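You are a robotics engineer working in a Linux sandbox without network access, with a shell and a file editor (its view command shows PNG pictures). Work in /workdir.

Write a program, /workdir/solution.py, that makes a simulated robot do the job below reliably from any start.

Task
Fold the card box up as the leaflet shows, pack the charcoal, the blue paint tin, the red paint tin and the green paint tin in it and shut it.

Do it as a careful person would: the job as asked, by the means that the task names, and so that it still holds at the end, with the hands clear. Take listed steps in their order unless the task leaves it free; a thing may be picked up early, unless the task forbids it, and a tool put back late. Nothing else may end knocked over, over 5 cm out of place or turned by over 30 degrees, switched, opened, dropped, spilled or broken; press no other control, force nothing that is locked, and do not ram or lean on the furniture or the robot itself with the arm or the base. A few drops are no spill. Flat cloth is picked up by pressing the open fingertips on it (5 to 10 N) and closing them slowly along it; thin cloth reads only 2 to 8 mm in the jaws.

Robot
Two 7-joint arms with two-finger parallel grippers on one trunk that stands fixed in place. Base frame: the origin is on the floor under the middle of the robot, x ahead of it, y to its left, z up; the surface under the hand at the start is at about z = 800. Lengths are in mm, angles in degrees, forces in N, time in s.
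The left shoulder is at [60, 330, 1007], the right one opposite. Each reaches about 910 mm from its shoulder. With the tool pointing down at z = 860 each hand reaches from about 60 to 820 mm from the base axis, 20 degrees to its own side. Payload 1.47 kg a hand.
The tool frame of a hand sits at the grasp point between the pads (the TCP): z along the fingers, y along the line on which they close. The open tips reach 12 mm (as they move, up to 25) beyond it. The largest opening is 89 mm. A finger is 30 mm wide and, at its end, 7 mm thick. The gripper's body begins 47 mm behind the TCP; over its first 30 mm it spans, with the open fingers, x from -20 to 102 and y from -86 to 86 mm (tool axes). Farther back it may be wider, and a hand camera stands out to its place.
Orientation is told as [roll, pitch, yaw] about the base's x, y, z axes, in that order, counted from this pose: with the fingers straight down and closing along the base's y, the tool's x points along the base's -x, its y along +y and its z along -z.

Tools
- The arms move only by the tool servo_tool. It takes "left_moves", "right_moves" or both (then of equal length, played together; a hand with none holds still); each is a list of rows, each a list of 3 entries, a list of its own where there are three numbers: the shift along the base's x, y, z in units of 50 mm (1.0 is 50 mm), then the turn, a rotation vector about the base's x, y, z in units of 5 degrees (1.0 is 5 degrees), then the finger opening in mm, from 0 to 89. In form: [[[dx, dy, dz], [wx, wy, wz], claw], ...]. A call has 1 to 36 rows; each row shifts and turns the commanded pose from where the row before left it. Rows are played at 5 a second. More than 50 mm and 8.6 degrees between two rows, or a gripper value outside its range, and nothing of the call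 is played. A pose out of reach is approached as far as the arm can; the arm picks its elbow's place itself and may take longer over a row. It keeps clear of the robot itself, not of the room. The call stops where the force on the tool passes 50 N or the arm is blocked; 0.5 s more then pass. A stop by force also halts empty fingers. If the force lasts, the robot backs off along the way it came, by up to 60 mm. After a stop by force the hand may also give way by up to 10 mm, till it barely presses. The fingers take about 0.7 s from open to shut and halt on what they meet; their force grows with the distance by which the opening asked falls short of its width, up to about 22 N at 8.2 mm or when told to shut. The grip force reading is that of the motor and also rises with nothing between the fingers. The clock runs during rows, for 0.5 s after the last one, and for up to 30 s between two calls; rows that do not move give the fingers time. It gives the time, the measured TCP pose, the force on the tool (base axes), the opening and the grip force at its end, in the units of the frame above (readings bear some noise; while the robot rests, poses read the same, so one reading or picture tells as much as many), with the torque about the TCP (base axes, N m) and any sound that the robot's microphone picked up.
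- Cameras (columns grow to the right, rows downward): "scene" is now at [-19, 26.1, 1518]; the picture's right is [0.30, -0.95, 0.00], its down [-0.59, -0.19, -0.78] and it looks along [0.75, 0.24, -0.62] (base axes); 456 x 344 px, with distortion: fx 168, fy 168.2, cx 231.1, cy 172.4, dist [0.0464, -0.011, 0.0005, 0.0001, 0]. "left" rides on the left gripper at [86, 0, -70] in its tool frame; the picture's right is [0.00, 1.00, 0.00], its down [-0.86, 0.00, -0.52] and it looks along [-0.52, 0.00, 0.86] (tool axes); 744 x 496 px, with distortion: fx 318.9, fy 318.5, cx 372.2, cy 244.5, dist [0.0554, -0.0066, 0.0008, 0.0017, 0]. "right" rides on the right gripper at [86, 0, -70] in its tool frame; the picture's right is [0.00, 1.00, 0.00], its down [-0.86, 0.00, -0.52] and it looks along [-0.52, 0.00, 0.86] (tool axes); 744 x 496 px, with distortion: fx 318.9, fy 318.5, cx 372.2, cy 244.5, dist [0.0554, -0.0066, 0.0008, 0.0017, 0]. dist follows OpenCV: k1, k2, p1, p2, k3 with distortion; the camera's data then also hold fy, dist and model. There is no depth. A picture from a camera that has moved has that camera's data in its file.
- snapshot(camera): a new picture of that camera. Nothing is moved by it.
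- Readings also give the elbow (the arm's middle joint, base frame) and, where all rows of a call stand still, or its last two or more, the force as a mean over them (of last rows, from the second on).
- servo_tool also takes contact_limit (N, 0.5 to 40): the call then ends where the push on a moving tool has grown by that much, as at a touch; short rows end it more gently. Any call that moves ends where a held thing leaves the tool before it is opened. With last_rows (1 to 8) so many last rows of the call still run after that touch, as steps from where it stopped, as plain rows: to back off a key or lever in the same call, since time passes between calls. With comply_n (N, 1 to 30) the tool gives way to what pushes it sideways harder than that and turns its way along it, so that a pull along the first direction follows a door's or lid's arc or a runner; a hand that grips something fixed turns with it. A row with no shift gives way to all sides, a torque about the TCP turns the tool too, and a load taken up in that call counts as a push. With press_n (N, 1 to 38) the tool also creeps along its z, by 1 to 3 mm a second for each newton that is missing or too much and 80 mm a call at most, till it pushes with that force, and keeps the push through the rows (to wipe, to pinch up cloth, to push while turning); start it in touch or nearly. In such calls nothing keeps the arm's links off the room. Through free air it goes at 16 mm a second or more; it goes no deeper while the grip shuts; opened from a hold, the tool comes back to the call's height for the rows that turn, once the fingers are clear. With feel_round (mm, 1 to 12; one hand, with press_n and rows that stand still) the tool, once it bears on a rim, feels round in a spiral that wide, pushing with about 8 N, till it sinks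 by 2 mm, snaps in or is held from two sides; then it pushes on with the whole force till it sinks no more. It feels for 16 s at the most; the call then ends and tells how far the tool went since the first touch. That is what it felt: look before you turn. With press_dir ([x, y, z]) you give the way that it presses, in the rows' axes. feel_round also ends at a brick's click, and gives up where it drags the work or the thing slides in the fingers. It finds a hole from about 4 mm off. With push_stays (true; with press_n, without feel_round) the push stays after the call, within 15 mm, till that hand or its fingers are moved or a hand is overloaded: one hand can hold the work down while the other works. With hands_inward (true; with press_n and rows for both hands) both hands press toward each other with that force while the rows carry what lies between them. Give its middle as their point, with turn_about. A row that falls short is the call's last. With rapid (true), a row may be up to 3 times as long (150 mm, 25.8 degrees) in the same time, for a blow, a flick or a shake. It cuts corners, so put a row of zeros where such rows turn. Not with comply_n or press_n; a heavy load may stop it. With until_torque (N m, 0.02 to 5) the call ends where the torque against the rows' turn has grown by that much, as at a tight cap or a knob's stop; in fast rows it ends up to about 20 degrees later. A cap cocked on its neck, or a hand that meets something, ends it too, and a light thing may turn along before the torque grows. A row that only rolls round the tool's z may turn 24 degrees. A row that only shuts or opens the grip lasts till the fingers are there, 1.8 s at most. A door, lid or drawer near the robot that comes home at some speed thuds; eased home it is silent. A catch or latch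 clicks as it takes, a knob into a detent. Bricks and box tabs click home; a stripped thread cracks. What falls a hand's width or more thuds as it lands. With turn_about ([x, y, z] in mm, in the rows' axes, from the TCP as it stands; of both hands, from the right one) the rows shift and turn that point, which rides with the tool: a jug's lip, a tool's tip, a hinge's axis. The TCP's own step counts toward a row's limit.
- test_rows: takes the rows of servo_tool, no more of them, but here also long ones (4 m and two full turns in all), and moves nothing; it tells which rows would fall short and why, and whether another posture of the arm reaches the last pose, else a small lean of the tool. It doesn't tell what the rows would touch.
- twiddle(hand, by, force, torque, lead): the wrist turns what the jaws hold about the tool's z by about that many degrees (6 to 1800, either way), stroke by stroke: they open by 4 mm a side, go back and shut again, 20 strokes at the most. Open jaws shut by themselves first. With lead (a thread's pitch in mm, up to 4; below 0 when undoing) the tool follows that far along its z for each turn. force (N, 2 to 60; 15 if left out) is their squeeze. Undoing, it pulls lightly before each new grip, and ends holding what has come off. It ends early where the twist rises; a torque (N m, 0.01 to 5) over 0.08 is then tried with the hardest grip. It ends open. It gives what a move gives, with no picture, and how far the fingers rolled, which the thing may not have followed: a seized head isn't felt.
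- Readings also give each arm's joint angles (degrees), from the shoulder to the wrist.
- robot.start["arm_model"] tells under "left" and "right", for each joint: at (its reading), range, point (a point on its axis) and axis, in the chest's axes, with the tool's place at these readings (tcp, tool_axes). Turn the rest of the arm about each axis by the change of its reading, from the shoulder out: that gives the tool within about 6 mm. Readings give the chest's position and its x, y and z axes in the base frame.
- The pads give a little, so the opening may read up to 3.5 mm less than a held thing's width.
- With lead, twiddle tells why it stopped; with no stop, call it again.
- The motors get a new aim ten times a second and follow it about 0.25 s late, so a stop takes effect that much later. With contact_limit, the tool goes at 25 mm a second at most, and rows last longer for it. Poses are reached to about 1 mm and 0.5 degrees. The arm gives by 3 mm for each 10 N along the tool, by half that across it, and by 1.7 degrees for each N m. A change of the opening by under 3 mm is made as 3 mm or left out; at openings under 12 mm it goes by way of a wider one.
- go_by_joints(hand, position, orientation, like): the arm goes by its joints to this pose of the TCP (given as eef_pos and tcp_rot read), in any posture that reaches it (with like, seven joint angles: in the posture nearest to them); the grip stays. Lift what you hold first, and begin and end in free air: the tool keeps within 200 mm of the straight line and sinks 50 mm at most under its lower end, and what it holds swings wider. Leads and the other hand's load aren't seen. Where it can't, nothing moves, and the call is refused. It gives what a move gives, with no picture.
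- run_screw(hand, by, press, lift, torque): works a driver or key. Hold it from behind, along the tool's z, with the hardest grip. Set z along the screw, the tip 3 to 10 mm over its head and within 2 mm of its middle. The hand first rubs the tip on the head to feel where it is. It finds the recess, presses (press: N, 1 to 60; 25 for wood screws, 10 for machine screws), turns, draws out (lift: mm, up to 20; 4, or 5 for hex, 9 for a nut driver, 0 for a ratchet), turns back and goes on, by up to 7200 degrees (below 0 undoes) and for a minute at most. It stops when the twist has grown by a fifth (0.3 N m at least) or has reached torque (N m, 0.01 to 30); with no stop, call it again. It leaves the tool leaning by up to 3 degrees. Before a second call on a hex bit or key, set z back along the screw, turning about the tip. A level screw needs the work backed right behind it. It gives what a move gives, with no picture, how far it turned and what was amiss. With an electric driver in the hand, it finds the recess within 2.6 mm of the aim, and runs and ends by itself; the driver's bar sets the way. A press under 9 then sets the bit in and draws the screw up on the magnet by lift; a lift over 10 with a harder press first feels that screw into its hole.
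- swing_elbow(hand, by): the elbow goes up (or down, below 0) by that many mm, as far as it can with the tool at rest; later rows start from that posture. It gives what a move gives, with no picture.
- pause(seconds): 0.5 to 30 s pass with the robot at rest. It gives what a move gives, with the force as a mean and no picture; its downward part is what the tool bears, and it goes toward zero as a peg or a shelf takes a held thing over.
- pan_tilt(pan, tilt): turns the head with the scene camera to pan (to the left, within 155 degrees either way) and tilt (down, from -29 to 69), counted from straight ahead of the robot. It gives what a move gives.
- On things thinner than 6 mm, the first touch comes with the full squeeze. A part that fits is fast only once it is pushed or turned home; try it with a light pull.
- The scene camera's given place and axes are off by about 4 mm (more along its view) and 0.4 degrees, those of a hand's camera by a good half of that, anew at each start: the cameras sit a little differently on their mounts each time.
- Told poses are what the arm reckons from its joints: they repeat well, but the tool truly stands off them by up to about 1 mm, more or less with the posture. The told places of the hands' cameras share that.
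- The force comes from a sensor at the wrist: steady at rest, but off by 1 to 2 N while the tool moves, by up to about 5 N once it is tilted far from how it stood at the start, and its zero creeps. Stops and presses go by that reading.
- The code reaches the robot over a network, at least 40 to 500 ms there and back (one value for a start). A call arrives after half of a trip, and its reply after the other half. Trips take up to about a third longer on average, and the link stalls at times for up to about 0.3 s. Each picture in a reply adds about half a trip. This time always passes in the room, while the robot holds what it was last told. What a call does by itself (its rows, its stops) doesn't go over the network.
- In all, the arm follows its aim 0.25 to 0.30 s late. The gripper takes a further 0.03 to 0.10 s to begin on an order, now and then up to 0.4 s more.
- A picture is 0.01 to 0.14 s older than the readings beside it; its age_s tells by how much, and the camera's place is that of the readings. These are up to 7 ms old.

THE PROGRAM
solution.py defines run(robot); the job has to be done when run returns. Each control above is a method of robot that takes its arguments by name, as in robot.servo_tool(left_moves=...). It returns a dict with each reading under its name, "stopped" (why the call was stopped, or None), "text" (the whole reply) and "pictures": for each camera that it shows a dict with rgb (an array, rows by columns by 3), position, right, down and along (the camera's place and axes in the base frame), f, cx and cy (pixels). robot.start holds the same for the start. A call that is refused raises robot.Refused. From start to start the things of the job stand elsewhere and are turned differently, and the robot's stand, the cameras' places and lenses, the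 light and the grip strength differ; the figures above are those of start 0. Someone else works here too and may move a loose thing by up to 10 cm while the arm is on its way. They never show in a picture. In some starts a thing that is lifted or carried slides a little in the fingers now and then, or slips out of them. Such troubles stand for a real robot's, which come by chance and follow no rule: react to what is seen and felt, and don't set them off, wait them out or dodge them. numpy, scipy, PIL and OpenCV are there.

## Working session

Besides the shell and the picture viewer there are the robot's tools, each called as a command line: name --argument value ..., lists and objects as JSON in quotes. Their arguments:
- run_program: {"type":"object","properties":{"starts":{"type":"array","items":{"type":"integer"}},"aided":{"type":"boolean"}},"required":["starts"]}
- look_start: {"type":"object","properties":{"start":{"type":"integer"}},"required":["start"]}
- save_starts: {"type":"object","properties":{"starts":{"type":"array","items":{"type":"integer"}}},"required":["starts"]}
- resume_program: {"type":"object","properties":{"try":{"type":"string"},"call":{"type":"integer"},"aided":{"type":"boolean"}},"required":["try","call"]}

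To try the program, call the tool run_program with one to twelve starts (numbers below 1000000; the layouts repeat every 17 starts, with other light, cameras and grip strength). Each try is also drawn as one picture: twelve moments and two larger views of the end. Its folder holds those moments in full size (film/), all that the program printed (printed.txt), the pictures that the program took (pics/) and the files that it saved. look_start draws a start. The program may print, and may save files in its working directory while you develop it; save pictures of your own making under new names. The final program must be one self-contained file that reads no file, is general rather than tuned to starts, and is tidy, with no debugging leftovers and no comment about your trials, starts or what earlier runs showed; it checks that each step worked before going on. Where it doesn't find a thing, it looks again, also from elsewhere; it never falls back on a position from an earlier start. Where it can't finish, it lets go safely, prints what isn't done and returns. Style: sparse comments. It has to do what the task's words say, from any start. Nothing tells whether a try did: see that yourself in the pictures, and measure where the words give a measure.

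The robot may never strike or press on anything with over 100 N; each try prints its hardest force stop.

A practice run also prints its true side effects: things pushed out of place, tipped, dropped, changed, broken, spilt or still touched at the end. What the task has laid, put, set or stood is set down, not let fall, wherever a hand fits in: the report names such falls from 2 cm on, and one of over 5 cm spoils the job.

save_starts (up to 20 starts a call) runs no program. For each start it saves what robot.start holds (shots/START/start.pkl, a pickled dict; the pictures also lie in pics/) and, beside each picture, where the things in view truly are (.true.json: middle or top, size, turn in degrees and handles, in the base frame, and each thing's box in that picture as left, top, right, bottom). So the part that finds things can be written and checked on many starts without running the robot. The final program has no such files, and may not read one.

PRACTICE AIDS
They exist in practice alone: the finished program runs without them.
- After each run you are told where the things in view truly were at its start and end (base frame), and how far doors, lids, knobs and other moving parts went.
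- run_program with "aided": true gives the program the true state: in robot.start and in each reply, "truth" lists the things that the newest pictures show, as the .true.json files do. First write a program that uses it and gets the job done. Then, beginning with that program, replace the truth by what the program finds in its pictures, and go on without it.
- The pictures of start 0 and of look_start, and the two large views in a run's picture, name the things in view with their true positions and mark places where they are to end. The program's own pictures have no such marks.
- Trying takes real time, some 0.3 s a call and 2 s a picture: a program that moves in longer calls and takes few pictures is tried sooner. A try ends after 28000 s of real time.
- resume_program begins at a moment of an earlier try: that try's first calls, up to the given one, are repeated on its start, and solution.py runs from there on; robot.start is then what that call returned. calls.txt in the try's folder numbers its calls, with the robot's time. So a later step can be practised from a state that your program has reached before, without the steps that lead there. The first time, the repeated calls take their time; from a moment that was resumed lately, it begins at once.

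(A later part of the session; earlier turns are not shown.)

```bash
cd /workdir && cat src/a_geo.py src/b_see.py
```

```text
"""Folds the card box, packs the charcoal and the three paint tins in it and shuts it."""
import cv2
import numpy as np
from scipy.ndimage import gaussian_filter1d
from scipy.optimize import least_squares
from scipy.spatial.transform import Rotation

X, Y, Z = np.eye(3)
SHOULDER = {'left': np.array([60., 330, 1007]), 'right': np.array([60., -330, 1007])}
LENS = np.array([86., 0, -70])
TABLE = 800.


class Failed(Exception):
    pass


def sin(a):
    return np.sin(np.radians(a))


def cos(a):
    return np.cos(np.radians(a))


def wrap(a):
    return (a + 180) % 360 - 180


def unit(v):
    return np.asarray(v, float) / np.linalg.norm(v)


def bearing(v):
    return np.degrees(np.arctan2(v[1], v[0]))


def heading(a):
    return np.array([cos(a), sin(a), 0])


def rot(axis, a):
    return Rotation.from_rotvec(unit(axis) * a, degrees=True).as_matrix()


def place(pose, points):
    """Box-frame points in the base frame; pose is x, y, yaw."""
    return np.asarray(points, float) @ rot(Z, pose[2]).T + [pose[0], pose[1], TABLE]


class View:
    """A picture with its camera; mount corrects the camera's told place and axes."""

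    def __init__(self, picture, mount=np.zeros(6)):
        self.data, self.mount = picture, mount
        self.rgb = np.asarray(picture['rgb'], np.float32)
        self.axes = np.array([picture['right'], picture['down'], picture['along']])
        self.eye = np.array(picture['position'], float)
        self.grey = np.log(self.rgb.mean(2) + 12)
        soft = cv2.GaussianBlur(self.rgb, (0, 0), 1.2)
        brown = (soft[..., 0] - soft[..., 2] > 0.09 * soft[..., 0] + 4).astype(np.uint8)
        brown = cv2.morphologyEx(brown, cv2.MORPH_CLOSE, np.ones((7, 7), np.uint8))
        self.brown = cv2.erode(brown, np.ones((9, 9), np.uint8)).astype(np.float32)

    def project(self, points, mount=None):
        mount, c = self.mount if mount is None else mount, self.data
        d = ((points - self.eye) @ self.axes.T - mount[:3]) @ Rotation.from_rotvec(mount[3:], degrees=True).as_matrix()
        x, y = np.moveaxis(d[..., :2] / np.maximum(d[..., 2:], 1), -1, 0)
        k1, k2, p1, p2, k3 = c['dist']
        r = np.minimum(x * x + y * y, 3)
        u = x * k + 2 * p1 * x * y + p2 * (r + 2 * x * x)
        v = y * k + 2 * p2 * x * y + p1 * (r + 2 * y * y)
        return np.stack([u * c['f'] + c['cx'], v * c['fy'] + c['cy']], -1)

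    def plane(self, xs, ys, z):
        """Pixels of a level grid; rows run along x, columns along y."""
        return self.project(np.stack(np.broadcast_arrays(xs[:, None], ys[None], float(z)), -1))


def sample(image, pixels):
    flat = pixels.reshape(-1, *pixels.shape[-2:]).astype(np.float32)
    return cv2.remap(image, flat, None, cv2.INTER_LINEAR).reshape(pixels.shape[:-1] + image.shape[2:])


def find_table_edge(view):
    """x of the bench's front edge: the strongest straight step from dark to bright."""
    xs, ys = np.arange(180., 680, 2), np.arange(-200., 700, 6)
    grey = sample(view.grey, view.plane(xs, ys, TABLE))
    grey[grey < 3.6] = np.nan
    step = grey[4:] - grey[:-4]
    seen = np.isfinite(step)
    score = np.clip(np.nan_to_num(step), -0.4, 0.4).sum(1) / np.maximum(seen.sum(1), 40)
    score = gaussian_filter1d(score, 1)
    return xs[score.argmax() + 2] if score.max() > 0.15 else None


def grid_lines(fold):
    """Dark lines on the card that lies flat, as end points in the box frame."""
    flat = lambda *names: all(abs(fold[n]) < 4 for n in names)
    across = lambda y, x0, x1: [[x0, y, 3], [x1, y, 3]]
    along = lambda x, y0, y1: [[x, y0, 3], [x, y1, 3]]
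    lines = []
    if flat('front'):
        lines += [across(-81.5, -85, -72), across(-81.5, -28, 28), across(-81.5, 72, 85)]
        lines += [across(-76, 34, 66), across(-76, -66, -34)]
    if flat('front', 'top', 'inner'):
        lines += [across(-139.3, -85, 85)]
    if flat('back', 'lid'):
        lines += [across(81.5, -85, 85), across(132.5, -82, 82)]
        lines += [across(285.5, -76, 76)] * flat('flap')
    for e, s in ((1, '+'), (-1, '-')):
        lines += [along(e * 87, 145, 272)] * flat('back', 'lid', 'wing' + s)
        if flat('side' + s):
            lines += [along(e * 91.5, -72, 72), along(e * 93, 85, 130), along(e * 93, -130, -85)]
            lines += [across(78.5, e * 98, e * 138), across(-78.5, e * 98, e * 138)]
    return np.array(lines, float).reshape(-1, 2, 3)


def search_box(view, lines, centre, span, yaws):
    """The pose at which the level lines lie best on dark lines of the picture."""
    half, m = int((span + 340) / 2), int(span / 2)
    axis = np.arange(-half, half + 1) * 2.
    planes = {}
    for z in set(lines[:, 0, 2]):
        pixels = view.plane(centre[0] + axis, centre[1] + axis, TABLE + z)
        planes[z] = np.dstack([sample(view.grey, pixels), sample(view.brown, pixels)])
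    best = (0, None)
    for yaw in yaws:
        total, turn = 0, cv2.getRotationMatrix2D((half, half), -float(yaw), 1)
        for z, plane in planes.items():
            grey, brown = cv2.split(cv2.warpAffine(plane, turn, plane.shape[:2]))
            for k in (0, 1):
                g, b = (grey, brown) if k == 0 else (grey.T.copy(), brown.T)
                g = cv2.GaussianBlur(g, (0, 0), sigmaX=1, sigmaY=4)
                dark = np.minimum(np.roll(g, 3, 1), np.roll(g, -3, 1)) - g
                sums = np.cumsum(np.tanh(np.maximum(dark, 0) / 0.03) * b, 0)
                for line in lines[(lines[:, 0, 2] == z) & (lines[:, 0, 1 - k] == lines[:, 1, 1 - k])]:
                    a, c = np.sort(np.round(line[:, k] / 2).astype(int)) + half - m
                    j = int(round(line[0, 1 - k] / 2)) + half - m
                    part = (sums[c:c + 2 * m + 1] - sums[a:a + 2 * m + 1])[:, j:j + 2 * m + 1]
                    total = total + (part.T if k else part)
        i, j = np.unravel_index(total.argmax(), total.shape)
        if total[i, j] > best[0]:
            best = total[i, j], np.r_[centre[:2] + rot(Z, yaw)[:2, :2] @ [2. * (i - m), 2. * (j - m)], yaw]
    return best[1]


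OFFSETS = np.arange(-32, 32.1, 0.5)


def pieces(lines, length=30):
    out = []
    for a, b in lines:
        n = max(1, round(np.linalg.norm(b - a) / length))
        out += [[a + (b - a) * k / n, a + (b - a) * (k + 1) / n] for k in range(n)]
    return np.array(out)


def profiles(view, ends):
    """Grey across each piece of line at OFFSETS (mm), the share of card there, and pixels per mm across."""
    a, b = np.moveaxis(view.project(ends), 1, 0)
    normal = (b - a)[:, ::-1] * [1, -1] / (np.linalg.norm(b - a, axis=1, keepdims=True) + 1e-6)
    normal *= view.data['f'] / np.maximum((ends.mean(1) - view.eye) @ view.axes[2], 30)[:, None]
    along = a[:, None] + (b - a)[:, None] * np.linspace(0.03, 0.97, 16)[:, None]
    pixels = along[:, :, None] + normal[:, None, None] * OFFSETS[:, None]
    return sample(view.grey, pixels).mean(1), sample(view.brown, pixels).min(1), normal


def darkness(grey):
    g = gaussian_filter1d(grey, 2.2, axis=-1)
    left, right = np.roll(g, 8, -1) - g, np.roll(g, -8, -1) - g
    return np.clip(np.minimum((left + right) / 2, 2 * np.minimum(left, right)), 0, None)


def match_lines(view, lines, pose):
    """Finds the lines near pose. Gives the better pose, the matches and how clearly the lines show."""
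    ends = pieces(lines)
    middle = ends.mean(1)
    grey, brown, normal = profiles(view, place(pose, ends))
    dark = darkness(grey) * brown
    vote = np.tanh(dark / 0.035)
    pixel, across = view.project(place(pose, middle)), normal / (normal ** 2).sum(1, keepdims=True)
    slope = np.array([((view.project(place(pose + d, middle)) - pixel) * across).sum(1) for d in np.eye(3)])
    tries = np.mgrid[-12:13, -12:13, -4:4.1:0.5].reshape(3, -1).T
    index = np.clip(np.round((tries @ slope - OFFSETS[0]) * 2).astype(int), 6, len(OFFSETS) - 7)
    rows = np.arange(len(ends))
    best = vote[rows, index].sum(1).argmax()
    window = index[best][:, None] + np.arange(-5, 6)
    weight = np.maximum(dark[rows[:, None], window] - 0.6 * dark[rows[:, None], window].max(1, keepdims=True), 0) + 1e-9
    offset = (weight * OFFSETS[window]).sum(1) / weight.sum(1)
    strength = vote[rows[:, None], window].max(1)
    seen, is_x = brown[rows, index[best]] > 0.5, ends[:, 0, 0] == ends[:, 1, 0]
    clear = min(vote[rows, index[best]][seen & k].sum() / ((seen & k).sum() + 1.5) for k in (is_x, ~is_x))
    return pose + tries[best], (view, middle, pixel + normal * offset[:, None], across, strength), clear


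def solve(matches, pose, mount=None):
    """Least squares over the matches for the pose and, where one is given, the camera's mount."""
    def misses(p):
        own = None if mount is None else p[3:]
        out = [((v.project(place(p, m), own) - px) * n).sum(1) * w for v, m, px, n, w in matches]
        return np.concatenate(out + [(p[:3] - pose) * 0.02] + ([] if mount is None else [p[3:] / [4, 4, 5, .5, .5, .5]]))
    return least_squares(misses, np.r_[pose, [] if mount is None else mount], loss='soft_l1', f_scale=0.5, diff_step=None).x


def colours(view, pixels):
    """Brightness and two log colour ratios (blue to red, green to the others), relative to the wood."""
    def split(rgb):
        r, g, b = np.moveaxis(np.log(rgb + 8), -1, 0)
        return np.stack([(r + g + b) / 3, b - r, g - (r + b) / 2], -1)
    table = view.plane(np.arange(480., 720, 8), np.arange(-500., 600, 8), TABLE)
    wood = np.median(split(sample(view.rgb, table)[sample(view.brown, table) > 0.5]), 0)
    return split(sample(view.rgb, pixels)) - wood


def find_board(view):
    """Corners of the blue-grey board that the goods lie on."""
    xs, ys = np.arange(200., 900, 2), np.arange(-600., 400, 2)
    light, blue, green = np.moveaxis(cv2.GaussianBlur(colours(view, view.plane(xs, ys, TABLE + 9)), (0, 0), 1), -1, 0)
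    mask = ((blue > 0.32) & (blue < 0.9) & (light > -0.8) & (light < 0.06)).astype(np.uint8)
    count, labels, stats, _ = cv2.connectedComponentsWithStats(cv2.morphologyEx(mask, cv2.MORPH_OPEN, np.ones((3, 3), np.uint8)))
    for k in 1 + np.argsort(-stats[1:, 4])[:3]:
        box = cv2.minAreaRect((np.argwhere(labels == k) * 2. + [xs[0], ys[0]]).astype(np.float32))
        if 135 < min(box[1]) < 175 and 255 < max(box[1]) < 305:
            return cv2.boxPoints(box).astype(float)
```

```bash
cd /workdir && cat src/c_arms.py src/d_job.py
```

```text
class Blocked(Failed):
    pass


def tip(opening):
    """How far the fingertips reach beyond the TCP."""
    return np.sqrt(55 ** 2 - (opening / 2 - 9) ** 2) - 31


def tool(camera, lean=0, toward=Y):
    """Tool axes: fingers down, or leant to point partly along toward, with the camera on the given side."""
    z = toward * sin(lean) - Z * cos(lean)
    x = unit(camera - z * (camera @ z))
    return np.column_stack([x, np.cross(z, x), z])


def stretch(hand, p, R):
    """Shoulder to wrist, which the arm spans up to 649 mm."""
    w = p - R[:, 2] * 269 - SHOULDER[hand]
    a = w @ R[:, 2]
    return np.hypot(a, np.sqrt(w @ w - a * a) - 76)


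def within_reach(hand, point, R, offset, axis=None):
    """TCP pose that puts the tool's point offset at point, leant about it as far as the reach asks."""
    out = np.cross(point - SHOULDER[hand], Z)
    axis = out if axis is None else axis * np.sign(axis @ out)
    for lean in range(50):
        Q = rot(axis, lean) @ R
        if stretch(hand, point - Q @ offset, Q) < 634:
            break
    return point - Q @ offset, Q


def swing_and_spin(R):
    n = np.cross(-Z, R[:, 2])
    swing = n / max(np.linalg.norm(n), 1e-9) * np.arctan2(np.linalg.norm(n), -R[2, 2])
    return swing, bearing(Rotation.from_rotvec(-swing).apply(R[:, 0]))


class Arms:
    """Moves by waypoints (TCP, axes, opening); None keeps what was."""

    def __init__(self, robot):
        self.robot, self.state, self.sounds = robot, dict(robot.start), ''
        self.aim = {h: self.measured(h) for h in SHOULDER}
        self.opening = {h: float(np.clip(self.width(h), 0, 89)) for h in SHOULDER}
        self.holding = dict.fromkeys(SHOULDER)

    def note(self, reply):
        self.state.update(reply)
        self.sounds += ' '.join(line for line in reply['text'].splitlines() if 'heard' in line)
        return reply

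    def measured(self, hand):
        R = Rotation.from_euler('xyz', self.state[hand + '_tcp_rot'], degrees=True).as_matrix()
        return np.array(self.state[hand + '_eef_pos'], float), R * [-1, 1, -1]

    def force(self, hand):
        return np.array(self.state[hand + '_ft_force'], float)

    def width(self, hand):
        return self.state[hand + '_grip_width']

    def wait(self, seconds):
        self.note(self.robot.pause(seconds=seconds))

    def path(self, hand, way, step=35, turn=7, **options):
        """Plays the waypoints. True where the call ended at a touch or a slip."""
        (p0, R0), g0, rows = self.aim[hand], self.opening[hand], []
        for p, R, g in way:
            p, R, g = p0 if p is None else p, R0 if R is None else R, g0 if g is None else g
            w = Rotation.from_matrix(R @ R0.T).as_rotvec(degrees=True)
            n = int(np.ceil(max(1, np.linalg.norm(p - p0) / step, np.linalg.norm(w) / turn)))
            for k in range(1, n + 1):
                rows.append([((p - p0) / n / 50).tolist(), (w / n / 5).tolist(), float(np.clip(g0 + (g - g0) * k / n, 0, 89))])
            p0, R0, g0 = p, R, g
        self.aim[hand], self.opening[hand] = (p0, R0), g0
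        for k in range(0, len(rows), 36):
            reply = self.note(self.robot.servo_tool(**{hand + '_moves': rows[k:k + 36]}, **options))
            stop = reply['stopped'] or ''
            if stop or 'press_n' in options or 'out of reach' in reply['text']:
                self.aim[hand] = self.measured(hand)
            if stop:
                if 'as was asked' in stop or 'left the tool' in stop:
                    return True
                self.holding = {h: spot and 'loose' for h, spot in self.holding.items()}
                raise Blocked(f'the {hand} hand was stopped: {stop}')
        return False

    def shift(self, hand, by, **options):
        return self.path(hand, [(self.aim[hand][0] + by, None, None)], **options)

    def grip(self, hand, opening, rows=3):
        self.path(hand, [(None, None, opening)] * rows)

    def fly(self, hand, goal, above=0):
        """Goes through free air, first up to the height above; the wrist turns the way that its joint allows."""
        p, R, g = goal
        for _ in range(3):
            (p0, R0), way = self.aim[hand], []
            if p0[2] + R0[2, 2] * 20 < TABLE + above - 10:
                p0, R0 = within_reach(hand, np.r_[(p0 + R0[:, 2] * 20)[:2], TABLE + above], R0, Z * 20)
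                way = [(p0, R0, None)]
            (s0, a0), (s1, a1) = swing_and_spin(R0), swing_and_spin(R)
            b0, b1 = bearing(p0 - SHOULDER[hand]), bearing(p - SHOULDER[hand])
            wrist = self.state[hand + '_joint angles'][6] * (1 if hand == 'left' else -1)
            spin = wrap(a1 - b1) - wrist - wrap(a0 - b0 - wrist) + wrap(b1 - b0)
            n = int(np.ceil(max(1, np.linalg.norm(p - p0) / 45, np.hypot(spin, np.degrees(np.linalg.norm(s1 - s0))) / 7.5)))
            for k in np.arange(1, n + 1) / n:
                way.append((p0 + (p - p0) * k, Rotation.from_rotvec(s0 + (s1 - s0) * k).as_matrix() @ tool(heading(a0 + spin * k)), g))
            self.path(hand, way, step=46, turn=8.5)
            at, axes = self.measured(hand)
            if np.linalg.norm(at - p) < 2.5 and Rotation.from_matrix(axes @ R.T).magnitude() < 0.014:
                return
            self.aim[hand], above = (at, axes), 0
        if np.linalg.norm(at - p) > 8:
            raise Blocked(f'the {hand} hand does not reach {np.round(p)}')

    def settle_posture(self, hand):
        """Elbow up and the camera facing away from the shoulder, so that the wrist has room both ways."""
        e = 1 if hand == 'left' else -1
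        try:
            self.note(self.robot.go_by_joints(hand=hand, position=[400, e * 330, 1090], orientation=[0, 0, 180],
                                              like=[0, -20, 0, 115, 0, 88, 0]))
        except self.robot.Refused:
            pass
        self.aim[hand] = self.measured(hand)


EARS = {'ear' + a + b: (int(a + '1'), int(b + '1')) for a in '+-' for b in '+-'}
HINGES = ['side+', 'side-', *EARS, 'front', 'top', 'inner', 'back', 'lid', 'wing+', 'wing-', 'flap']
OUTLINE = np.array([[e * x, y, 0] for e in (1, -1) for x, y in
                    ((0, -191), (45, -191), (92, -191), (143, -136), (143, 0), (143, 136), (128, 262), (70, 327), (0, 327))], float)


class Job(Arms):
    """Box frame: origin under the middle of the floor panel, y toward the lid, z up."""

    def __init__(self, robot):
        super().__init__(robot)
        self.pose = self.edge = self.board = None
        self.fold = dict.fromkeys(HINGES, 0.)
        self.mount = {h: np.zeros(6) for h in SHOULDER}

    def at(self, hand, point, R, g=0, off=0, square=False):
        """Waypoint with the fingertips' middle, or the place off along the closing line, at a box-frame point."""
        R = rot(Z, self.pose[2]) @ R
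        p, Q = within_reach(hand, place(self.pose, point), R, np.array([0, off, tip(g)]), R[:, 1] if square else None)
        dip = (np.abs(Q[2, :2]) - np.abs(R[2, :2])) @ [15, g / 2 + 7]
        return p + Z * max(dip, 0), Q, g

    def local(self, point):
        return (point - place(self.pose, [0, 0, 0])) @ rot(Z, self.pose[2])

    def snap(self, camera):
        picture = self.note(self.robot.snapshot(camera=camera))['pictures'][camera]
        return View(picture, self.mount.get(camera, np.zeros(6)))

    def view(self, hand, target, azimuth=None, distance=310, g=None, above=130):
        """A picture with the base-frame target in the part that the fingers leave free."""
        if azimuth is None:
            azimuth = swing_and_spin(self.aim[hand][1])[1]
        sight = LENS + np.array([-sin(16), 0, cos(16)]) * distance
        self.fly(hand, (*within_reach(hand, np.array(target, float), tool(heading(azimuth)), sight), g), above)
        return self.snap(hand)

    def park(self, hand):
        self.let_go(hand)
        y = max(330, self.pose[1] + 330) if hand == 'left' else min(-250, self.pose[1] - 420)
        self.fly(hand, (np.array([380, y, 1060]), tool(X), None), 160)

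    def survey(self):
        for hand in SHOULDER:
            self.settle_posture(hand)
        for x, y in ((520, 230), (600, 120), (480, 380)):
            view = self.view('left', [x, y, TABLE], 0, 420, 89)
            self.pose = search_box(view, grid_lines(self.fold), np.array([x + 30., y]), 260, np.arange(-70, 290, 2))
            if self.pose is not None and match_lines(view, grid_lines(self.fold), self.pose)[2] > 0.48:
                break
        else:
            raise Failed('the flat box was not found')
        self.calibrate('left', (0, -80, 80))
        for back in (130, 200, 60):
            self.edge = find_table_edge(self.view('left', [self.pose[0] - back, self.pose[1], TABLE], 0, 380))
            if self.edge is not None and 60 < self.pose[0] - self.edge < 330:
                break
        else:
            raise Failed("the bench's edge was not found")
        self.park('left')
        for x, y in ((0, -380), (60, -480), (-40, -280)):
            self.board = find_board(self.view('right', [self.pose[0] + x, self.pose[1] + y, TABLE], 0, 400, 89))
            if self.board is not None:
                break
        else:
            raise Failed('the board with the goods was not found')
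        self.park('right')

    def calibrate(self, hand, turns, target=(0, 40, 0)):
        """Looks at the box from several sides, which tells how the camera sits on its mount."""
        matches, target = [], place(self.pose, target)
        for turn in turns:
            view = self.view(hand, target, bearing(target - SHOULDER[hand]) + turn, g=89)
            self.pose, found, clear = match_lines(view, grid_lines(self.fold), self.pose)
            matches += [found] * int(clear > 0.45)
        if len(matches) > 1:
            result = solve(matches, self.pose, self.mount[hand])
            self.pose, self.mount[hand] = result[:3], result[3:]

    def look(self, hand, target=(0, 20, 0), azimuth=None, **options):
        self.read(self.view(hand, place(self.pose, target), azimuth, **options))

    def read(self, view):
        pose, found, clear = match_lines(view, grid_lines(self.fold), self.pose)
        self.pose = solve([found], pose)

    def clear_of_board(self, x, yaw, outline):
        """The least y of the box at which the box-frame outline points keep off the board."""
        rim = np.concatenate([np.linspace(a, b, 30) for a, b in zip(self.board, np.roll(self.board, 1, 0))])
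        points = place([x, 0, yaw], outline)
        near = np.abs(rim[:, None, 0] - points[None, :, 0]) < 30
        return np.max((rim[:, None, 1] - points[None, :, 1])[near], initial=-1000)

    def flat_station(self, x):
        room = np.r_[OUTLINE - Y * 15, [[0, -232, 0], [-170, -145, 0], [170, -145, 0]]]
        return np.array([x, max(170, self.clear_of_board(x, 0, room)), 0])

    def slide(self, goal):
        """Two fingertips of the left hand draw the flat card over the bench, clear of the board and the back."""
        hand, start = 'left', self.pose.copy()
        start[2] = (start[2] + 70) % 360 - 70
        turn = np.clip(goal[2] - start[2], -125, 125)
        spot = np.array([0, 105, 3.]) if abs(turn) > 3 else np.array([0, 20, 3.])
        deepest = max(self.edge + 335, place(start, OUTLINE)[:, 0].max() if abs(turn) < 70 else 0)
        poses = [start]
        for k in np.linspace(0, 1, 2 + int(abs(turn) / 6)):
            x, y, yaw = start + np.r_[goal[:2] - start[:2], turn] * k
            x = min(x, deepest - place([0, 0, yaw], OUTLINE)[:, 0].max())
            poses.append([x, max(y, self.clear_of_board(x, yaw, OUTLINE) + 12), yaw])
        away = bearing(place(start, spot) - SHOULDER[hand])
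        camera = min((Y, -Y), key=lambda c: abs(wrap(bearing(c) + start[2] + turn / 2 - away)))
        R = tool(camera)
        self.fly(hand, self.at(hand, spot + Z * 100, R, 89), 130)
        self.path(hand, [self.at(hand, spot + Z * 8, R, 89)], step=25)
        self.shift(hand, -Z * 16, contact_limit=3, step=2)
        depth, way = self.aim[hand][0][2] - self.at(hand, spot, R, 89)[0][2] - 3, []
        for self.pose in map(np.array, poses):
            way.append(self.at(hand, spot + Z * depth, R, 89))
        self.path(hand, way, step=10, turn=4)
        self.look(hand, (0, 50, 0))

    def hold(self, hand, x, y, camera=X, lean=35):
        """Pins the card to the bench with the shut fingertips; the push stays while the other hand works."""
        if self.holding[hand] == (x, y):
            return
        self.let_go(hand)
        toward = Y if hand == 'right' else -Y
        R = tool(camera, lean, toward)
        self.fly(hand, self.at(hand, np.array([x, y, 130]) - toward * 20, R), 150)
        self.path(hand, [self.at(hand, [x, y, 40], R), self.at(hand, [x, y, 9], R)], step=25)
        self.holding[hand] = (x, y)
        self.path(hand, [(None, None, None)] * 8, press_n=32, press_dir=[0, 0, -1], push_stays=True, comply_n=2)

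    def let_go(self, hand):
        spot, self.holding[hand] = self.holding[hand], None
        if spot:
            if self.width(hand) > 2:
                self.grip(hand, min(89, self.width(hand) + 16), 2)
            p, R = self.measured(hand)
            p, Q = within_reach(hand, p + R[:, 2] * 20 + Z * 130, R, Z * 20)
            self.path(hand, [(self.aim[hand][0] + Z * 45, None, None), (p, Q, None)], step=25)
            self.aim[hand] = self.measured(hand)

    def crack(self, hand, hinge, out, length, R, push, top=62):
        """Presses the fingertips against a flat panel's free edge and carries it up. Gives how far out the edge lay."""
        out_base = rot(Z, self.pose[2]) @ out
        beside = lambda z: self.at(hand, hinge + out * (length + 14) + Z * z, R)
        self.fly(hand, beside(110), 130)
        self.path(hand, [beside(30), beside(6)], step=25)
        rest = self.force(hand)
        self.shift(hand, -Z * 12, contact_limit=2, step=1.5)
        p = self.aim[hand][0] - Z * 1.2
        self.path(hand, [(p, None, None), (p - out_base * 9, None, None)], step=3)
        for _ in range(7):
            felt = self.force(hand) - rest
            missing = push - felt @ out_base + 0.3 * max(felt[2], 0)
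            if missing < 1.5:
                break
            self.shift(hand, -out_base * np.clip(missing / 1.5, 1, 5) + Z * min(0, felt[2] - 1) * 0.1, step=2)
        p, axes = self.measured(hand)
        error = (self.local(p + axes[:, 2] * tip(0)) - hinge) @ out - 7 - length
        preload = (p - self.aim[hand][0]) @ out_base
        if missing < 5 and abs(error) < 14:
            way = []
            for t in np.arange(4, top + 1, 4):
                r = length - np.interp(t, [0, 15, top], [preload, max(preload, 7), 5])
                way.append(self.at(hand, hinge + out * (error + r * cos(t) + 1.5 * sin(t) + 7) + Z * (1.5 + r * sin(t) - 1.5 * cos(t)), R))
            self.path(hand, way)
            self.wait(3)
        self.shift(hand, out_base * 45 + Z * 3, step=12)
        return error

    def overfold(self, hand, hinge, out, length, R, top):
        """Sweeps a half-raised panel far past upright and dwells, as the crease springs back."""
        r, k = length - 9, length / 51
        point = lambda d, z: self.at(hand, hinge + out * (d + 7) + Z * z, R)
        arc = lambda t, r=r: point(r * cos(t) + 1.5 * sin(t), 1.5 + r * sin(t) - 1.5 * cos(t))
        if self.measured(hand)[0][2] > TABLE + 80:
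            self.fly(hand, point(length + 15, 110), 130)
        self.path(hand, [point(length + 15, 30), point(length + 11, 5), point(length + 1, 5)], step=15)
        rest = self.force(hand)
        sweep = [point(45.5 * k, 11 * k), point(33.5 * k, 22 * k), point(18.5 * k, 32 * k)]
        self.path(hand, sweep + [arc(t, np.interp(t, [90, 130], [r - 3, r])) for t in np.arange(90, min(top, 139), 6)], step=6)
        for t in np.r_[144:top:6, top]:
            self.path(hand, [arc(t)])
            if (self.force(hand) - rest)[2] > 22:
                break
        self.wait(7)
        self.path(hand, [arc(a) for a in np.arange(t - 15, 89, -15)] + [point(length - 5, r), point(length - 5, 110)], step=20)

    def fold_panel(self, name, hinge, out, length, camera, top):
        hand, R, hinge = 'left', tool(camera), np.array(hinge, float)
        if self.fold[name] < 15:
            hinge += out * np.clip(self.crack(hand, hinge, out, length, R, 14), -4, 4)
        self.overfold(hand, hinge, out, length, R, top)
        self.fold[name] = 90
        self.look(hand, (0, hinge[1] * 0.8, 0))

    def fold_ear(self, hand, name, top=146):
        """One finger backs the side wall while the other swings the ear in."""
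        ex, ey = EARS[name]
        R = tool(Y * ey)
        off = -ex * np.sign(R[0, 1]) / 2

        def swing(t, z=14, out=0):
            inner = np.interp(t, [90, 130], [95, 91.5]) - 38 * sin(t) + np.interp(t, [70, 100], [8, 0]) + out
            g = np.interp(t, [0, 90, 130], [150, 113, 93]) + out - inner
            y = 93 + 38 * cos(t) + np.interp(t, [0, 90], [-8, 1.5])
            return self.at(hand, [ex * inner, ey * y, z], R, g, off * g)
        beside = lambda z: self.at(hand, [ex * 146, ey * 103, z], R)
        self.fly(hand, beside(110), 130)
        self.path(hand, [beside(40), beside(14)], step=25)
        self.path(hand, [swing(0, 14, 12)] + [swing(t) for t in np.r_[0:top:10, top]], step=9)
        self.wait(8)
        self.path(hand, [swing(t) for t in np.arange(140, 59, -10)] + [swing(60, 110)], step=20)
        self.fold[name] = 88
        self.look(hand, (ex * 30, ey * 40, 0))

    def take_end(self, hand, hinge_y, length, push):
        """Raises the end panel of the blank and pinches it upright, as a handle."""
        e, R = np.sign(hinge_y), tool(X)
        error = np.clip(self.crack(hand, Y * hinge_y, Y * e, length, R, push, 68), -6, 6)
        self.pose[:2] += heading(self.pose[2] + 90)[:2] * e * error
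        pad = lambda d, z, g: self.at(hand, [0, hinge_y + e * d, z], R, g, -e * g / 2, True)
        k = length / 51
        self.path(hand, [pad(length + 10, 70, 75), pad(length + 6, 40, 75), pad(length + 2, 7, 72)], step=15)
        self.path(hand, [pad(45 * k, 7, 66), pad(33 * k, 17 * k, 58), pad(21 * k, 24 * k, 48), pad(9, 24 * k, 30),
                         pad(2.5, 22 * k, 10), pad(0, 22 * k, 0)] + [(None, None, 0)] * 3, step=5)
        return self.width(hand) > 1.2

    def raise_front(self):
        hand, R = 'right', tool(X)
        pad = lambda y, z, g: self.at(hand, [0, y, z], R, g, g / 2, True)
        if self.take_end(hand, -138.8, 51, 11):
            self.path(hand, [pad(-81.5 - 56.5 * cos(a), 22 + 51 * sin(a), 0) for a in np.arange(5, 81, 5)])
            self.wait(3)
            self.path(hand, [pad(-115, 72, 40), pad(-135, 72, 70), pad(-140, 125, 70)], step=15)
            self.fold.update(front=40, inner=40)
        else:
            self.shift(hand, Z * 110)
        self.look(hand, (0, -30, 0))

    def roll_front(self):
        """Stands the front wall up, rolls the inner wall over the ears and presses its tabs into the slots."""
        hand, R = 'right', tool(X)
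        jaws = lambda inner, outer, z: self.at(hand, [0, (inner + outer) / 2, z], R, inner - outer, 0, True)

        def rolled(a, t, r):
            u = lambda b: np.array([-cos(b), sin(b)])
            b = a + t
            y, z = [-81.5, 1.5] + 51 * u(a) + 6.3 * u(a + np.interp(t, [0, 110, 180], [0, 15, 90])) + r * u(b) - 1.5 * u(b + 90)
            y -= np.interp(b, [170, 190], [7, 0])
            return jaws(y, min(y, np.interp(b, [215, 235], [-94, -83])) if a >= 90 else y, z)
        self.fly(hand, jaws(-178, -178, 130), 140)
        self.path(hand, [jaws(-175, -175, 60)], step=25)
        self.path(hand, [rolled(a, 30, 32) for a in np.arange(35, 91, 5)], step=10)
        self.path(hand, [rolled(90, t, np.interp(t, [30, 60], [32, 36])) for t in np.arange(35, 131, 5)])
        squeeze = ((-42, -92, 22), (-48, -88, 13), (-54, -84, 9), (-58, -83, 8), (-62, -83, 8), (-66, -83, 9), (-70, -83, 11), (-73, -83, 12))
        self.sounds = ''
        self.path(hand, [jaws(*row) for row in squeeze for _ in (0, 1)], step=5)
        self.grip(hand, 0, 4)
        self.grip(hand, 50, 2)
        self.path(hand, [jaws(-53, -103, 90), jaws(-74, -74, 90), jaws(-74, -74, 62)], step=20)
        for z in (56, 52, 49, 46, 43):
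            self.path(hand, [jaws(-74, -74, z)], step=2)
            if self.sounds.count('click') >= 2 and z < 50:
                break
        self.fold.update(front=90, top=81, inner=98)
        self.look(hand, (0, 20, 0))

    def pinch_front(self):
        hand, R = 'right', tool(X)
        if self.holding[hand] == 'front':
            return
        self.let_go(hand)
        self.fly(hand, self.at(hand, [0, -78, 110], R, 30, 0, True), 130)
        self.path(hand, [self.at(hand, [0, -78, 33], R, 30, 0, True)], step=25)
        self.holding[hand] = 'front'
        self.path(hand, [self.at(hand, [0, -78, 33], R, 0, 0, True)] * 4)
        if not 6 < self.width(hand) < 14:
            raise Blocked('the front wall is not between the fingers')

    def draw_tray(self, x):
        """Draws the box by its front wall as near to the right arm as the board lets it."""
        room = [[dx, -125, 0] for dx in (-95, -50, 0, 50, 95)]
        way = []
        self.pinch_front()
        for dx in np.linspace(self.pose[0], x, 4):
            self.pose = np.array([dx, max(50, self.clear_of_board(dx, 0, room), self.pose[1] - 60), 0])
            way.append(self.at('right', [0, -78, 33], tool(X), 0, 0, True))
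        self.path('right', way, step=12)

    def raise_back(self):
        """Stands the back wall and the lid up by the flap, then lays them back, so that the wings can be folded on the bench."""
        hand, R = 'left', tool(X)
        pad = lambda y, z, g: self.at(hand, [0, y, z], R, g, -g / 2, True)
        if self.take_end(hand, 285.5, 41, 14):
            arc = [pad(81.5 + 203 * cos(a), 17.7 + 203 * sin(a), 0) for a in np.arange(0, 89, 4)]
            self.path(hand, arc)
            self.path(hand, arc[::-1])
            self.wait(5)
            self.path(hand, [pad(305, 18, 40), pad(330, 20, 70)], step=15)
            self.fold['flap'] = 50
        self.shift(hand, Z * 100)
        self.look(hand, (0, 150, 0))

    def build(self):
        station = self.flat_station(self.edge + 167)
        for _ in range(5):
            if np.all(np.abs([*(self.pose - station)[:2], wrap(self.pose[2])]) < [6, 12, 4]):
                break
            self.slide(station)
        self.hold('right', 0, -40)
        self.look('left', azimuth=90)
        self.fold_panel('side-', (-91.5, 15, 0), -X, 51, Y, 162)
        self.let_go('right')
        self.park('right')
        self.slide(self.flat_station(np.clip(440, self.edge + 105, self.edge + 140)))
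        self.hold('right', 0, -40)
        self.look('left', azimuth=90)
        self.fold_panel('side+', (91.5, 15, 0), X, 51, Y, 162)
        self.fold_ear('left', 'ear-+')
        self.fold_ear('left', 'ear++')
        self.park('left')
        self.hold('right', -50, -112, Y)
        self.look('left', (40, 30, 0), -60)
        self.fold_ear('left', 'ear+-')
        self.park('right')
        self.hold('left', 0, 55)
        self.calibrate('right', (70, 0, -90), (0, -70, 0))
        self.fold_ear('right', 'ear--')
        self.raise_front()
        self.roll_front()
        self.park('left')
        self.draw_tray(self.edge + 155)
        self.look('left', (0, 190, 0), 0)
        self.raise_back()
        self.park('left')
        self.hold('right', 0, 175, X, 45)
        self.look('left', (0, 240, 0), 90)
        self.fold_panel('wing-', (-87, 232, 0), -X, 41, Y, 155)
        self.fold_panel('wing+', (87, 232, 0), X, 41, Y, 155)
        self.fold_panel('flap', (0, 285.5, 0), Y, 41, X, 140)
        self.park('left')
        self.let_go('right')
        self.look('right', (0, 0, 0), 0)
```

```bash
cd /workdir && cat dev/aid.py dev/m.py; ls runs | tail -12; cat runs/049_start13/printed.txt | head -150
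```

```text
import pickle, sys, traceback
np.set_printoptions(precision=1, suppress=True, linewidth=200)
NAMES={'left side':'side-','right side':'side+','left front ear':'ear--','right front ear':'ear+-','left back ear':'ear-+','right back ear':'ear++','front wall':'front','wall top':'top','inner wall':'inner','back wall':'back','lid':'lid','left lid wing':'wing-','right lid wing':'wing+','lid flap':'flap'}
class Dev(Job):
    USE_TRUTH=True
    def __init__(s,robot):
        s.th={}; s.now={}; s.true={}; s.log=[]; s.n=0; s.last={}
        super().__init__(robot); s.note(robot.start); s.n=0
    def note(s,r):
        super().note(r); s.n+=1
        if 'truth' in r:
            s.now={t['name']:t for t in r['truth']}; s.th.update(s.now)
            for n,t in s.now.items():
                if n[9:] in NAMES: s.true[NAMES[n[9:]]]=t['now']
        if r.get('stopped') and 'as was asked' not in r['stopped']: print('   STOPPED:',str(r['stopped'])[:100])
        for l in r['text'].split('\n'):
            if 'reach' in l or 'heard' in l or 'clear of' in l: print('   !!',s.n,l[:160])
        return r
    def tp(s):
        t=s.th.get('card box'); return None if t is None else np.array([*t['centre'][:2],t['yaw']],float)
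    def say(s,tag):
        ch={k:round(v) for k,v in s.true.items() if abs(v-s.last.get(k,0))>1.5}; s.last.update({k:s.true[k] for k in ch})
        e='' if s.pose is None or s.tp() is None else np.r_[(s.pose-s.tp())[:2],wrap(s.pose[2]-s.tp()[2])]
        print(f"{s.n:3d} {s.state['time_s']:4.0f}s",tag,s.tp(),'err',e,' '.join(f'{k}={v}' for k,v in ch.items()))
    def snap(s,c):
        v=super().snap(c)
        s.log.append(dict(n=s.n,cam=c,pic={k:x for k,x in v.data.items() if k!='rgb'},mount=v.mount.copy(),true=dict(s.true),now=s.now,th=dict(s.th),pose=None if s.pose is None else s.pose.copy(),fold=dict(s.fold),state={k:x for k,x in s.state.items() if k not in('pictures','truth','arm_model')}))
        return v
    def read(s,view):
        if not s.USE_TRUTH: return super().read(view)
        if 'card box' in s.now: s.pose=s.tp()
        s.fold.update(s.true)
    def resume(s,edge):
        s.edge=edge; s.pose=s.tp(); s.fold.update(s.true); t=s.th.get('goods board')
        if t: s.board=place([*t['centre'][:2],t['yaw']],[[75,140,0],[-75,140,0],[-75,-140,0],[75,-140,0]])[:,:2]
def traced(name):
    f=getattr(Job,name)
    def g(s,*a,**k):
        r=f(s,*a,**k); s.say(name+' '+' '.join(str(x) for x in a[:2] if isinstance(x,(str,int)))+(f' -> {r:.1f}' if isinstance(r,float) else '')); return r
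    setattr(Dev,name,g)
for n in TRACE: traced(n)
def run(robot):
    s=Dev(robot)
    try: main(s)
    except Exception: traceback.print_exc(file=sys.stdout); s.say('end')
    pickle.dump(s.log,open('log.pkl','wb'))
TRACE='survey calibrate slide hold crack fold_panel fold_ear raise_front roll_front draw_tray raise_back take_end'.split()
def main(s):
    s.survey(); print(s.edge,s.board.ravel(),s.mount['left']*[1,1,1,10,10,10])
    s.build(); print(s.mount['right']*[1,1,1,10,10,10])
038_start5
039_start5
040_start5
041_start5
042_start5
043_start5
044_start5
045_start5
046_start5
047_start5
048_start5
049_start13
 10   22s calibrate left [584. 289.  13.] err [ 1.3 -0.6  0.3] 
 16   34s survey  [584. 289.  13.] err [ 1.3 -0.6  0.3] 
422.0 [ 538.9 -185.8  680.2 -234.2  770.6   29.6  629.4   78. ] [ 1.6 -0.9  2.3  1.2 -1.4 -1.2]
 22   46s slide  [594. 289.  10.] err [0. 0. 0.] 
 28   54s slide  [597. 287.   9.] err [0. 0. 0.] 
 34   65s slide  [598. 288.   8.] err [0. 0. 0.] 
 40   72s slide  [599. 288.   7.] err [0. 0. 0.] 
 46   80s slide  [600. 288.   6.] err [0. 0. 0.] 
 49   89s hold right 0 [602. 290.   6.] err [-2. -2.  0.] 
 61  109s crack left -> -4.7 [606. 290.   5.] err [-4.  0.  1.] side-=27
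 71  132s fold_panel side- [607. 290.   5.] err [0. 0. 0.] ear--=-36 side-=93 ear-+=-36
 79  146s slide  [565. 283.   6.] err [0. 0. 0.] 
 82  154s hold right 0 [567. 286.   6.] err [-2. -3.  0.] 
 92  173s crack left -> -2.3 [566. 286.   6.] err [1. 0. 0.] side+=29
102  195s fold_panel side+ [566. 286.   6.] err [0. 0. 0.] side+=73 ear+-=-15 ear++=-15
109  217s fold_ear left ear-+ [566. 286.   6.] err [0. 0. 0.] side-=90 ear-+=86
116  240s fold_ear left ear++ [567. 286.   6.] err [0. 0. 0.] side+=87 ear++=86
121  254s hold right -50 [564. 283.   6.] err [3. 3. 0.] 
131  284s fold_ear left ear+- [560. 285.   8.] err [0. 0. 0.] ear+-=86
136  298s hold left 0 [558. 280.   7.] err [2. 5. 1.] 
142  308s calibrate right [558. 280.   7.] err [-3.  -1.  -0.5] 
149  330s fold_ear right ear-- [559. 280.   7.] err [0. 0. 0.] ear--=92 side-=87
158  350s crack right -> -3.3 [559. 282.   8.] err [ 0. -2. -1.] inner=5 top=20
160  356s take_end right [559. 282.   8.] err [-0.4  1.3 -1. ] inner=19 front=5 top=64
165  367s raise_front  [559. 282.   7.] err [0. 0. 0.] inner=5 front=41 top=30
   !! 175 heard: click, click
178  394s roll_front  [559. 281.   7.] err [0. 0. 0.] ear--=90 side-=90 inner=99 front=90 top=80 side+=90 ear+-=90
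184  408s draw_tray  [576. 204.   0.] err [ 1. -1.  0.] 
198  433s crack left -> -8.5 [577. 203.   0.] err [-1.  1.  0.] flap=16
200  439s take_end left [581. 192.   1.] err [-5.  6. -1.] flap=49
   STOPPED: stopped in row 3 (left hand): the held thing left the tool; the commanded pose is now the measured o
203  442s raise_back  [577. 203.   0.] err [0. 0. 0.] flap=32
   !! 209 right hand out of reach, approached as far as the arm can: row 4 (row 4: the arm is stretched; short by 0.0 mm and 0.0 degrees)
209  454s hold right 0 [579. 205.   0.] err [-2. -2.  0.] 
223  478s crack left -> -10.7 [580. 200.  -3.] err [-1.  5.  3.] wing-=21
232  499s fold_panel wing- [578. 200.  -4.] err [0. 0. 0.] wing-=80
241  516s crack left -> -1.3 [577. 201.  -3.] err [ 1. -1. -1.] wing+=25
250  537s fold_panel wing+ [577. 201.  -3.] err [0. 0. 0.] wing+=88
258  561s fold_panel flap [577. 201.  -3.] err [0. 0. 0.] flap=80
[0. 0. 0. 0. 0. 0.]
```

```bash
cd /workdir && ls runs/049_start13 runs/049_start13/pics start0/pics shots/0 shots/0/pics pics; cat shots/0/pics/000_scene.true.json | head -c 5000; cat dev/e6.py; cat dev/ops.py | tail -60
```

```text
pics:

runs/049_start13:
calls.txt
film
film.png
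log.pkl
pics
printed.txt
solution.py

runs/049_start13/pics:
000_left.json
000_left.png
000_right.json
000_right.png
000_scene.json
000_scene.png
005_left.json
005_left.png
008_left.json
008_left.png
010_left.json
010_left.png
013_left.json
013_left.png
015_left.json
015_left.png
019_right.json
019_right.png
029_left.json
029_left.png
036_left.json
036_left.png
044_left.json
044_left.png
051_left.json
051_left.png
058_left.json
058_left.png
065_left.json
065_left.png
090_left.json
090_left.png
100_left.json
100_left.png
106_left.json
106_left.png
128_left.json
128_left.png
136_left.json
136_left.png
145_left.json
145_left.png
154_left.json
154_left.png
163_left.json
163_left.png
171_right.json
171_right.png
173_right.json
173_right.png
175_right.json
175_right.png
183_right.json
183_right.png
201_right.json
201_right.png
215_right.json
215_right.png
224_left.json
224_left.png
242_left.json
242_left.png
251_left.json
251_left.png
273_left.json
273_left.png
293_left.json
293_left.png
302_left.json
302_left.png
306_right.json
306_right.png

shots/0:
pics
start.pkl

shots/0/pics:
000_left.json
000_left.png
000_left.true.json
000_right.json
000_right.png
000_right.true.json
000_scene.json
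000_scene.png
000_scene.true.json

start0/pics:
000_left.json
000_left.png
000_right.json
000_right.png
000_scene.json
000_scene.png
{"time_s": 0.0, "things": [{"name": "card box", "centre": [488.0, 346.0, 801.0], "size": [183.0, 163.0, 3.0], "yaw": -11.0, "tilt": 0, "foot_top_z": [800.0, 803.0], "box": [177, 195, 223, 232]}, {"name": "charcoal", "centre": [700.0, -52.0, 819.0], "size": [110.0, 36.0, 20.0], "yaw": 57.0, "tilt": 0, "foot_top_z": [809.0, 829.0], "box": [271, 190, 292, 206]}, {"name": "card box inside", "top": [488.0, 348.0, 803.0], "size": [156.0, 126.0], "yaw": -11.0}, {"name": "blue paint tin", "centre": [518.0, 38.0, 819.0], "size": [48.0, 48.0, 21.0], "yaw": 44.0, "tilt": 0, "foot_top_z": [809.0, 830.0], "box": [255, 215, 265, 225]}, {"name": "red paint tin", "centre": [610.0, 57.0, 819.0], "size": [48.0, 48.0, 21.0], "yaw": 59.0, "tilt": 0, "foot_top_z": [809.0, 830.0], "box": [255, 201, 264, 210]}, {"name": "green paint tin", "centre": [618.0, -36.0, 819.0], "size": [48.0, 48.0, 21.0], "yaw": 74.0, "tilt": 0, "foot_top_z": [809.0, 830.0], "box": [272, 204, 281, 213]}, {"name": "tube tray", "centre": [410.0, -500.0, 815.0], "size": [220.0, 140.0, 30.0], "yaw": 90.0, "tilt": 0, "foot_top_z": [800.0, 830.0], "box": [361, 255, 456, 319]}, {"name": "paint tube", "centre": [506.0, -543.0, 812.0], "size": [106.0, 38.0, 25.0], "yaw": 84.0, "tilt": 0, "foot_top_z": [800.0, 825.0], "box": [386, 254, 419, 269]}, {"name": "paint tube", "centre": [554.0, -543.0, 812.0], "size": [106.0, 38.0, 25.0], "yaw": 95.0, "tilt": 0, "foot_top_z": [800.0, 825.0], "box": [383, 245, 414, 259]}, {"name": "card box left front ear", "centre": [353.0, 264.0, 801.0], "handles": [[358.0, 239.0, 801.0]], "moves": "turns", "axis": [-0.98, 0.19, 0.0], "pivot": [357.0, 292.0, 801.0], "now":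 -0.0, "shut_open": [90.0, 0.0], "box": [196, 232, 212, 245]}, {"name": "card box front wall", "centre": [467.0, 241.0, 801.0], "moves": "turns", "axis": [-0.98, 0.19, 0.0], "pivot": [472.0, 266.0, 801.0], "now": -0.0, "shut_open": [90.0, 0.0], "box": [203, 205, 231, 237]}, {"name": "card box wall top", "centre": [462.0, 213.0, 801.0], "moves": "turns", "axis": [-0.98, 0.19, 0.0], "pivot": [463.0, 216.0, 801.0], "now": -0.0, "shut_open": [90.0, 0.0], "box": [212, 209, 231, 237]}, {"name": "card box inner wall", "centre": [456.0, 185.0, 801.0], "handles": [[453.0, 168.0, 801.0]], "moves": "turns", "axis": [-0.98, 0.19, 0.0], "pivot": [461.0, 210.0, 801.0], "now": -0.0, "shut_open": [90.0, 0.0], "box": [214, 210, 240, 241]}, {"name": "paint tube", "centre": [602.0, -543.0, 812.0], "size": [106.0, 38.0, 25.0], "yaw": 84.0, "tilt": 0, "foot_top_z": [800.0, 825.0], "box": [378, 235, 409, 250]}, {"name": "card box left side", "centre": [373.0, 369.0, 801.0], "moves": "turns", "axis": [0.19, 0.98, 0.0], "pivot": [398.0, 364.0, 801.0], "now": 0.0, "shut_open": [90.0, 0.0], "box": [169, 219, 202, 240]}, {"name": "paint tube", "centre": [650.0, -543.0, 812.0], "size": [106.0, 38.0, 25.0], "yaw": 96.0, "tilt": 0, "foot_top_z": [800.0, 825.0], "box": [375, 227, 403, 238]}]}def run(robot):
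    robot.start['truth'].append(dict(name='card box',centre=[488.3,192,801],yaw=-3,tilt=0)); s=Job(robot); h=s.h='left'; T=55
    s.angles=lambda:' '.join(f"{n[9:]}={t['now']:.1f}" for n,t in s.now.items() if n in('card box lid','card box back wall','card box lid flap','card box left lid wing'))
    RL=tool([0,-sin(T),-cos(T)],-Y)
    def P(a,b,r=120,x=0,out=0):
        al=a+b; u=lambda t:np.array([0,cos(t),sin(t)]); n=u(al+90)
        return s.W(np.array([x,81.5,1.5])+51*u(a)+r*u(al)-n*(1.5+out+15*abs(sin(al+T))),RL,0)
    for b in (85,90,92,94,96,98,100,102): 
        s.path(h,[P(90,b,135)],step=10); s.say(f'lid{b}',h)
        if np.linalg.norm(s.F(h))>12: break
    s.snap('left'); s.pause(8); s.say('held',h)
    s.by(h,Z*30,step=3); s.say('off',h); s.pause(20); s.say('off',h); s.snap('left'); s.snap('scene')
    def side(s,sx,over=136):
        h='left'; R=tool(-Z,Y); u=-sx*X
        s.crack(h,[sx*142.5,15,0],u,51,R,14)
        P=lambda x,z:s.W([sx*(x+7),15,z],R)
        arc=lambda t,r=38:P(91.5+r*cos(t)+1.5*sin(t),1.5+r*sin(t)-1.5*cos(t))
        s.path(h,[P(158,30),P(154,5),P(144,5)],step=15)
        s.path(h,[P(137,11),P(125,22),P(110,32)]+[arc(t,np.interp(t,[90,130],[39,42])) for t in np.arange(90,133,6)],step=6); s.say('over',h)
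        for t in range(138,175,5):
            s.path(h,[arc(t,42)]); s.say(f'over{t}',h)
            if s.F(h)[2]>24: break
        s.pause(7); s.say('held',h)
        s.path(h,[arc(t,42) for t in (150,135,120,100)]+[P(125,42),P(125,110)],step=20); s.say('side',h); s.locate()
    def front(s):
        s.h=h='right'; R=tool(-Z,X)
        s.crack(h,[0,-187,0],Y,52,R,11,68)
        G=lambda y,z,g:s.W([0,y,z],R,g,g/2)      # outer pad
        s.path(h,[G(-200,70,75),G(-196,40,75),G(-192,7,72)],step=15)
        s.path(h,[G(-184,7,66),G(-172,17,58),G(-160,24,48),G(-148,24,30),G(-139,22,10),G(-138,22,0)],step=5); s.path(h,[(None,None,0)]*3); s.say('grip',h)
        s.path(h,[G(-81.5-51*cos(a)-5.5*cos(a),22+51*sin(a),0) for a in np.arange(5,81,5)]); s.say('raised',h)
        s.pause(3); s.say('raised',h)
        p=s.cmd[h][0]
        s.path(h,[G(-115,72,40),G(-135,72,70),G(-140,125,70),G(-165,125,0)],step=15); s.say('free',h); s.locate()
    def roll(s):
        s.h=h='right'; R=tool(-Z,X)
        def Q(a,t,r):
            u=lambda b:np.array([-cos(b),sin(b)]); b=a+t
            y,z=np.array([-81.5,1.5])+51*u(a)+6.3*u(a+np.interp(t,[0,110,180],[0,15,90]))+r*u(b)-1.5*np.array([sin(b),cos(b)])
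            y-=np.interp(b,[170,190],[7,0]); back=min(y,np.interp(b,[215,235],[-94,-83])) if a>=90 else y
            return s.W([0,y,z],R,y-back,-(y-back)/2)
        s.path(h,[s.W([0,-175,60],R)],step=25)
        for a0 in (30,60):
            s.path(h,[Q(a,30,32) for a in np.arange(a0+5,a0+31,5)],step=10); s.say('wall',h)
        for a0,a1 in zip([30,90,110,120,130,140,150,160,170],[90,110,120,130,140,150,160,170,180]):
            r=s.path(h,[Q(90,t,np.interp(t,[30,60],[32,36])) for t in np.arange(a0+5,a1+1,5)]); s.say(f'roll{a1}',h)
            if r['stopped'] or np.linalg.norm(s.F(h))>25: break
        s.path(h,[(None,None,0)]*4); s.say('pinch',h)
        s.pause(2)
        s.path(h,[(None,None,50)]*2); s.say('open',h)
        s.by(h,Z*110); s.say('up',h)
    def ear(s,h,sx,sy,over=146,r=38):
        s.h=h; R=tool(-Z,[0,sy,0]); e=-sx*np.sign(R[0,1])
        def P(t,z=14,out=0):
            xi=np.interp(t,[90,130],[95,91.5])-r*sin(t)+np.interp(t,[70,100],[8,0])+out; xo=np.interp(t,[0,90,130],[150,113,93])+out
            y=78+r*cos(t)+15+np.interp(t,[0,90,150],[-8,1.5,1.5])
            return s.W([sx*xi,sy*y,z],R,xo-xi,e*(xo-xi)/2)
        O=lambda z:s.W([sx*146,sy*103,z],R,0,0)
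        s.fly(h,O(110),930)
        s.path(h,[O(40),O(14)],step=25)
        s.path(h,[P(0,14,12)]+[P(t) for t in np.r_[0:over:10,over]],step=9); s.say('ear',h)
        s.pause(8); s.say('held',h)
        s.path(h,[P(t) for t in np.arange(140,59,-10)]+[P(60,110)],step=20); s.say('ear',h); s.locate()
    def panel(s,h,hinge,u,L,top,cam,force=14):
        s.h=h; R=tool(-Z,cam); u=np.array(u,float); H=np.array([*hinge,0.])
        s.crack(h,H+u*L,-u,L,R,force)
        P=lambda x,z:s.W(H+u*(x+7)+Z*z,R); k=L/51; r=L-9
        arc=lambda t,r=r:P(r*cos(t)+1.5*sin(t),1.5+r*sin(t)-1.5*cos(t))
        s.path(h,[P(L+15,30),P(L+11,5),P(L+1,5)],step=15)
        s.path(h,[P(45.5*k,11*k),P(33.5*k,22*k),P(18.5*k,32*k)]+[arc(t,np.interp(t,[90,130],[r-3,r])) for t in np.r_[90:top:6,top]],step=6); s.say('over',h)
        s.pause(7); s.say('held',h)
        s.path(h,[arc(t) for t in np.arange(top-10,89,-15)]+[P(L-5,L-9),P(L-5,110)],step=20); s.say('side',h); s.locate()
```

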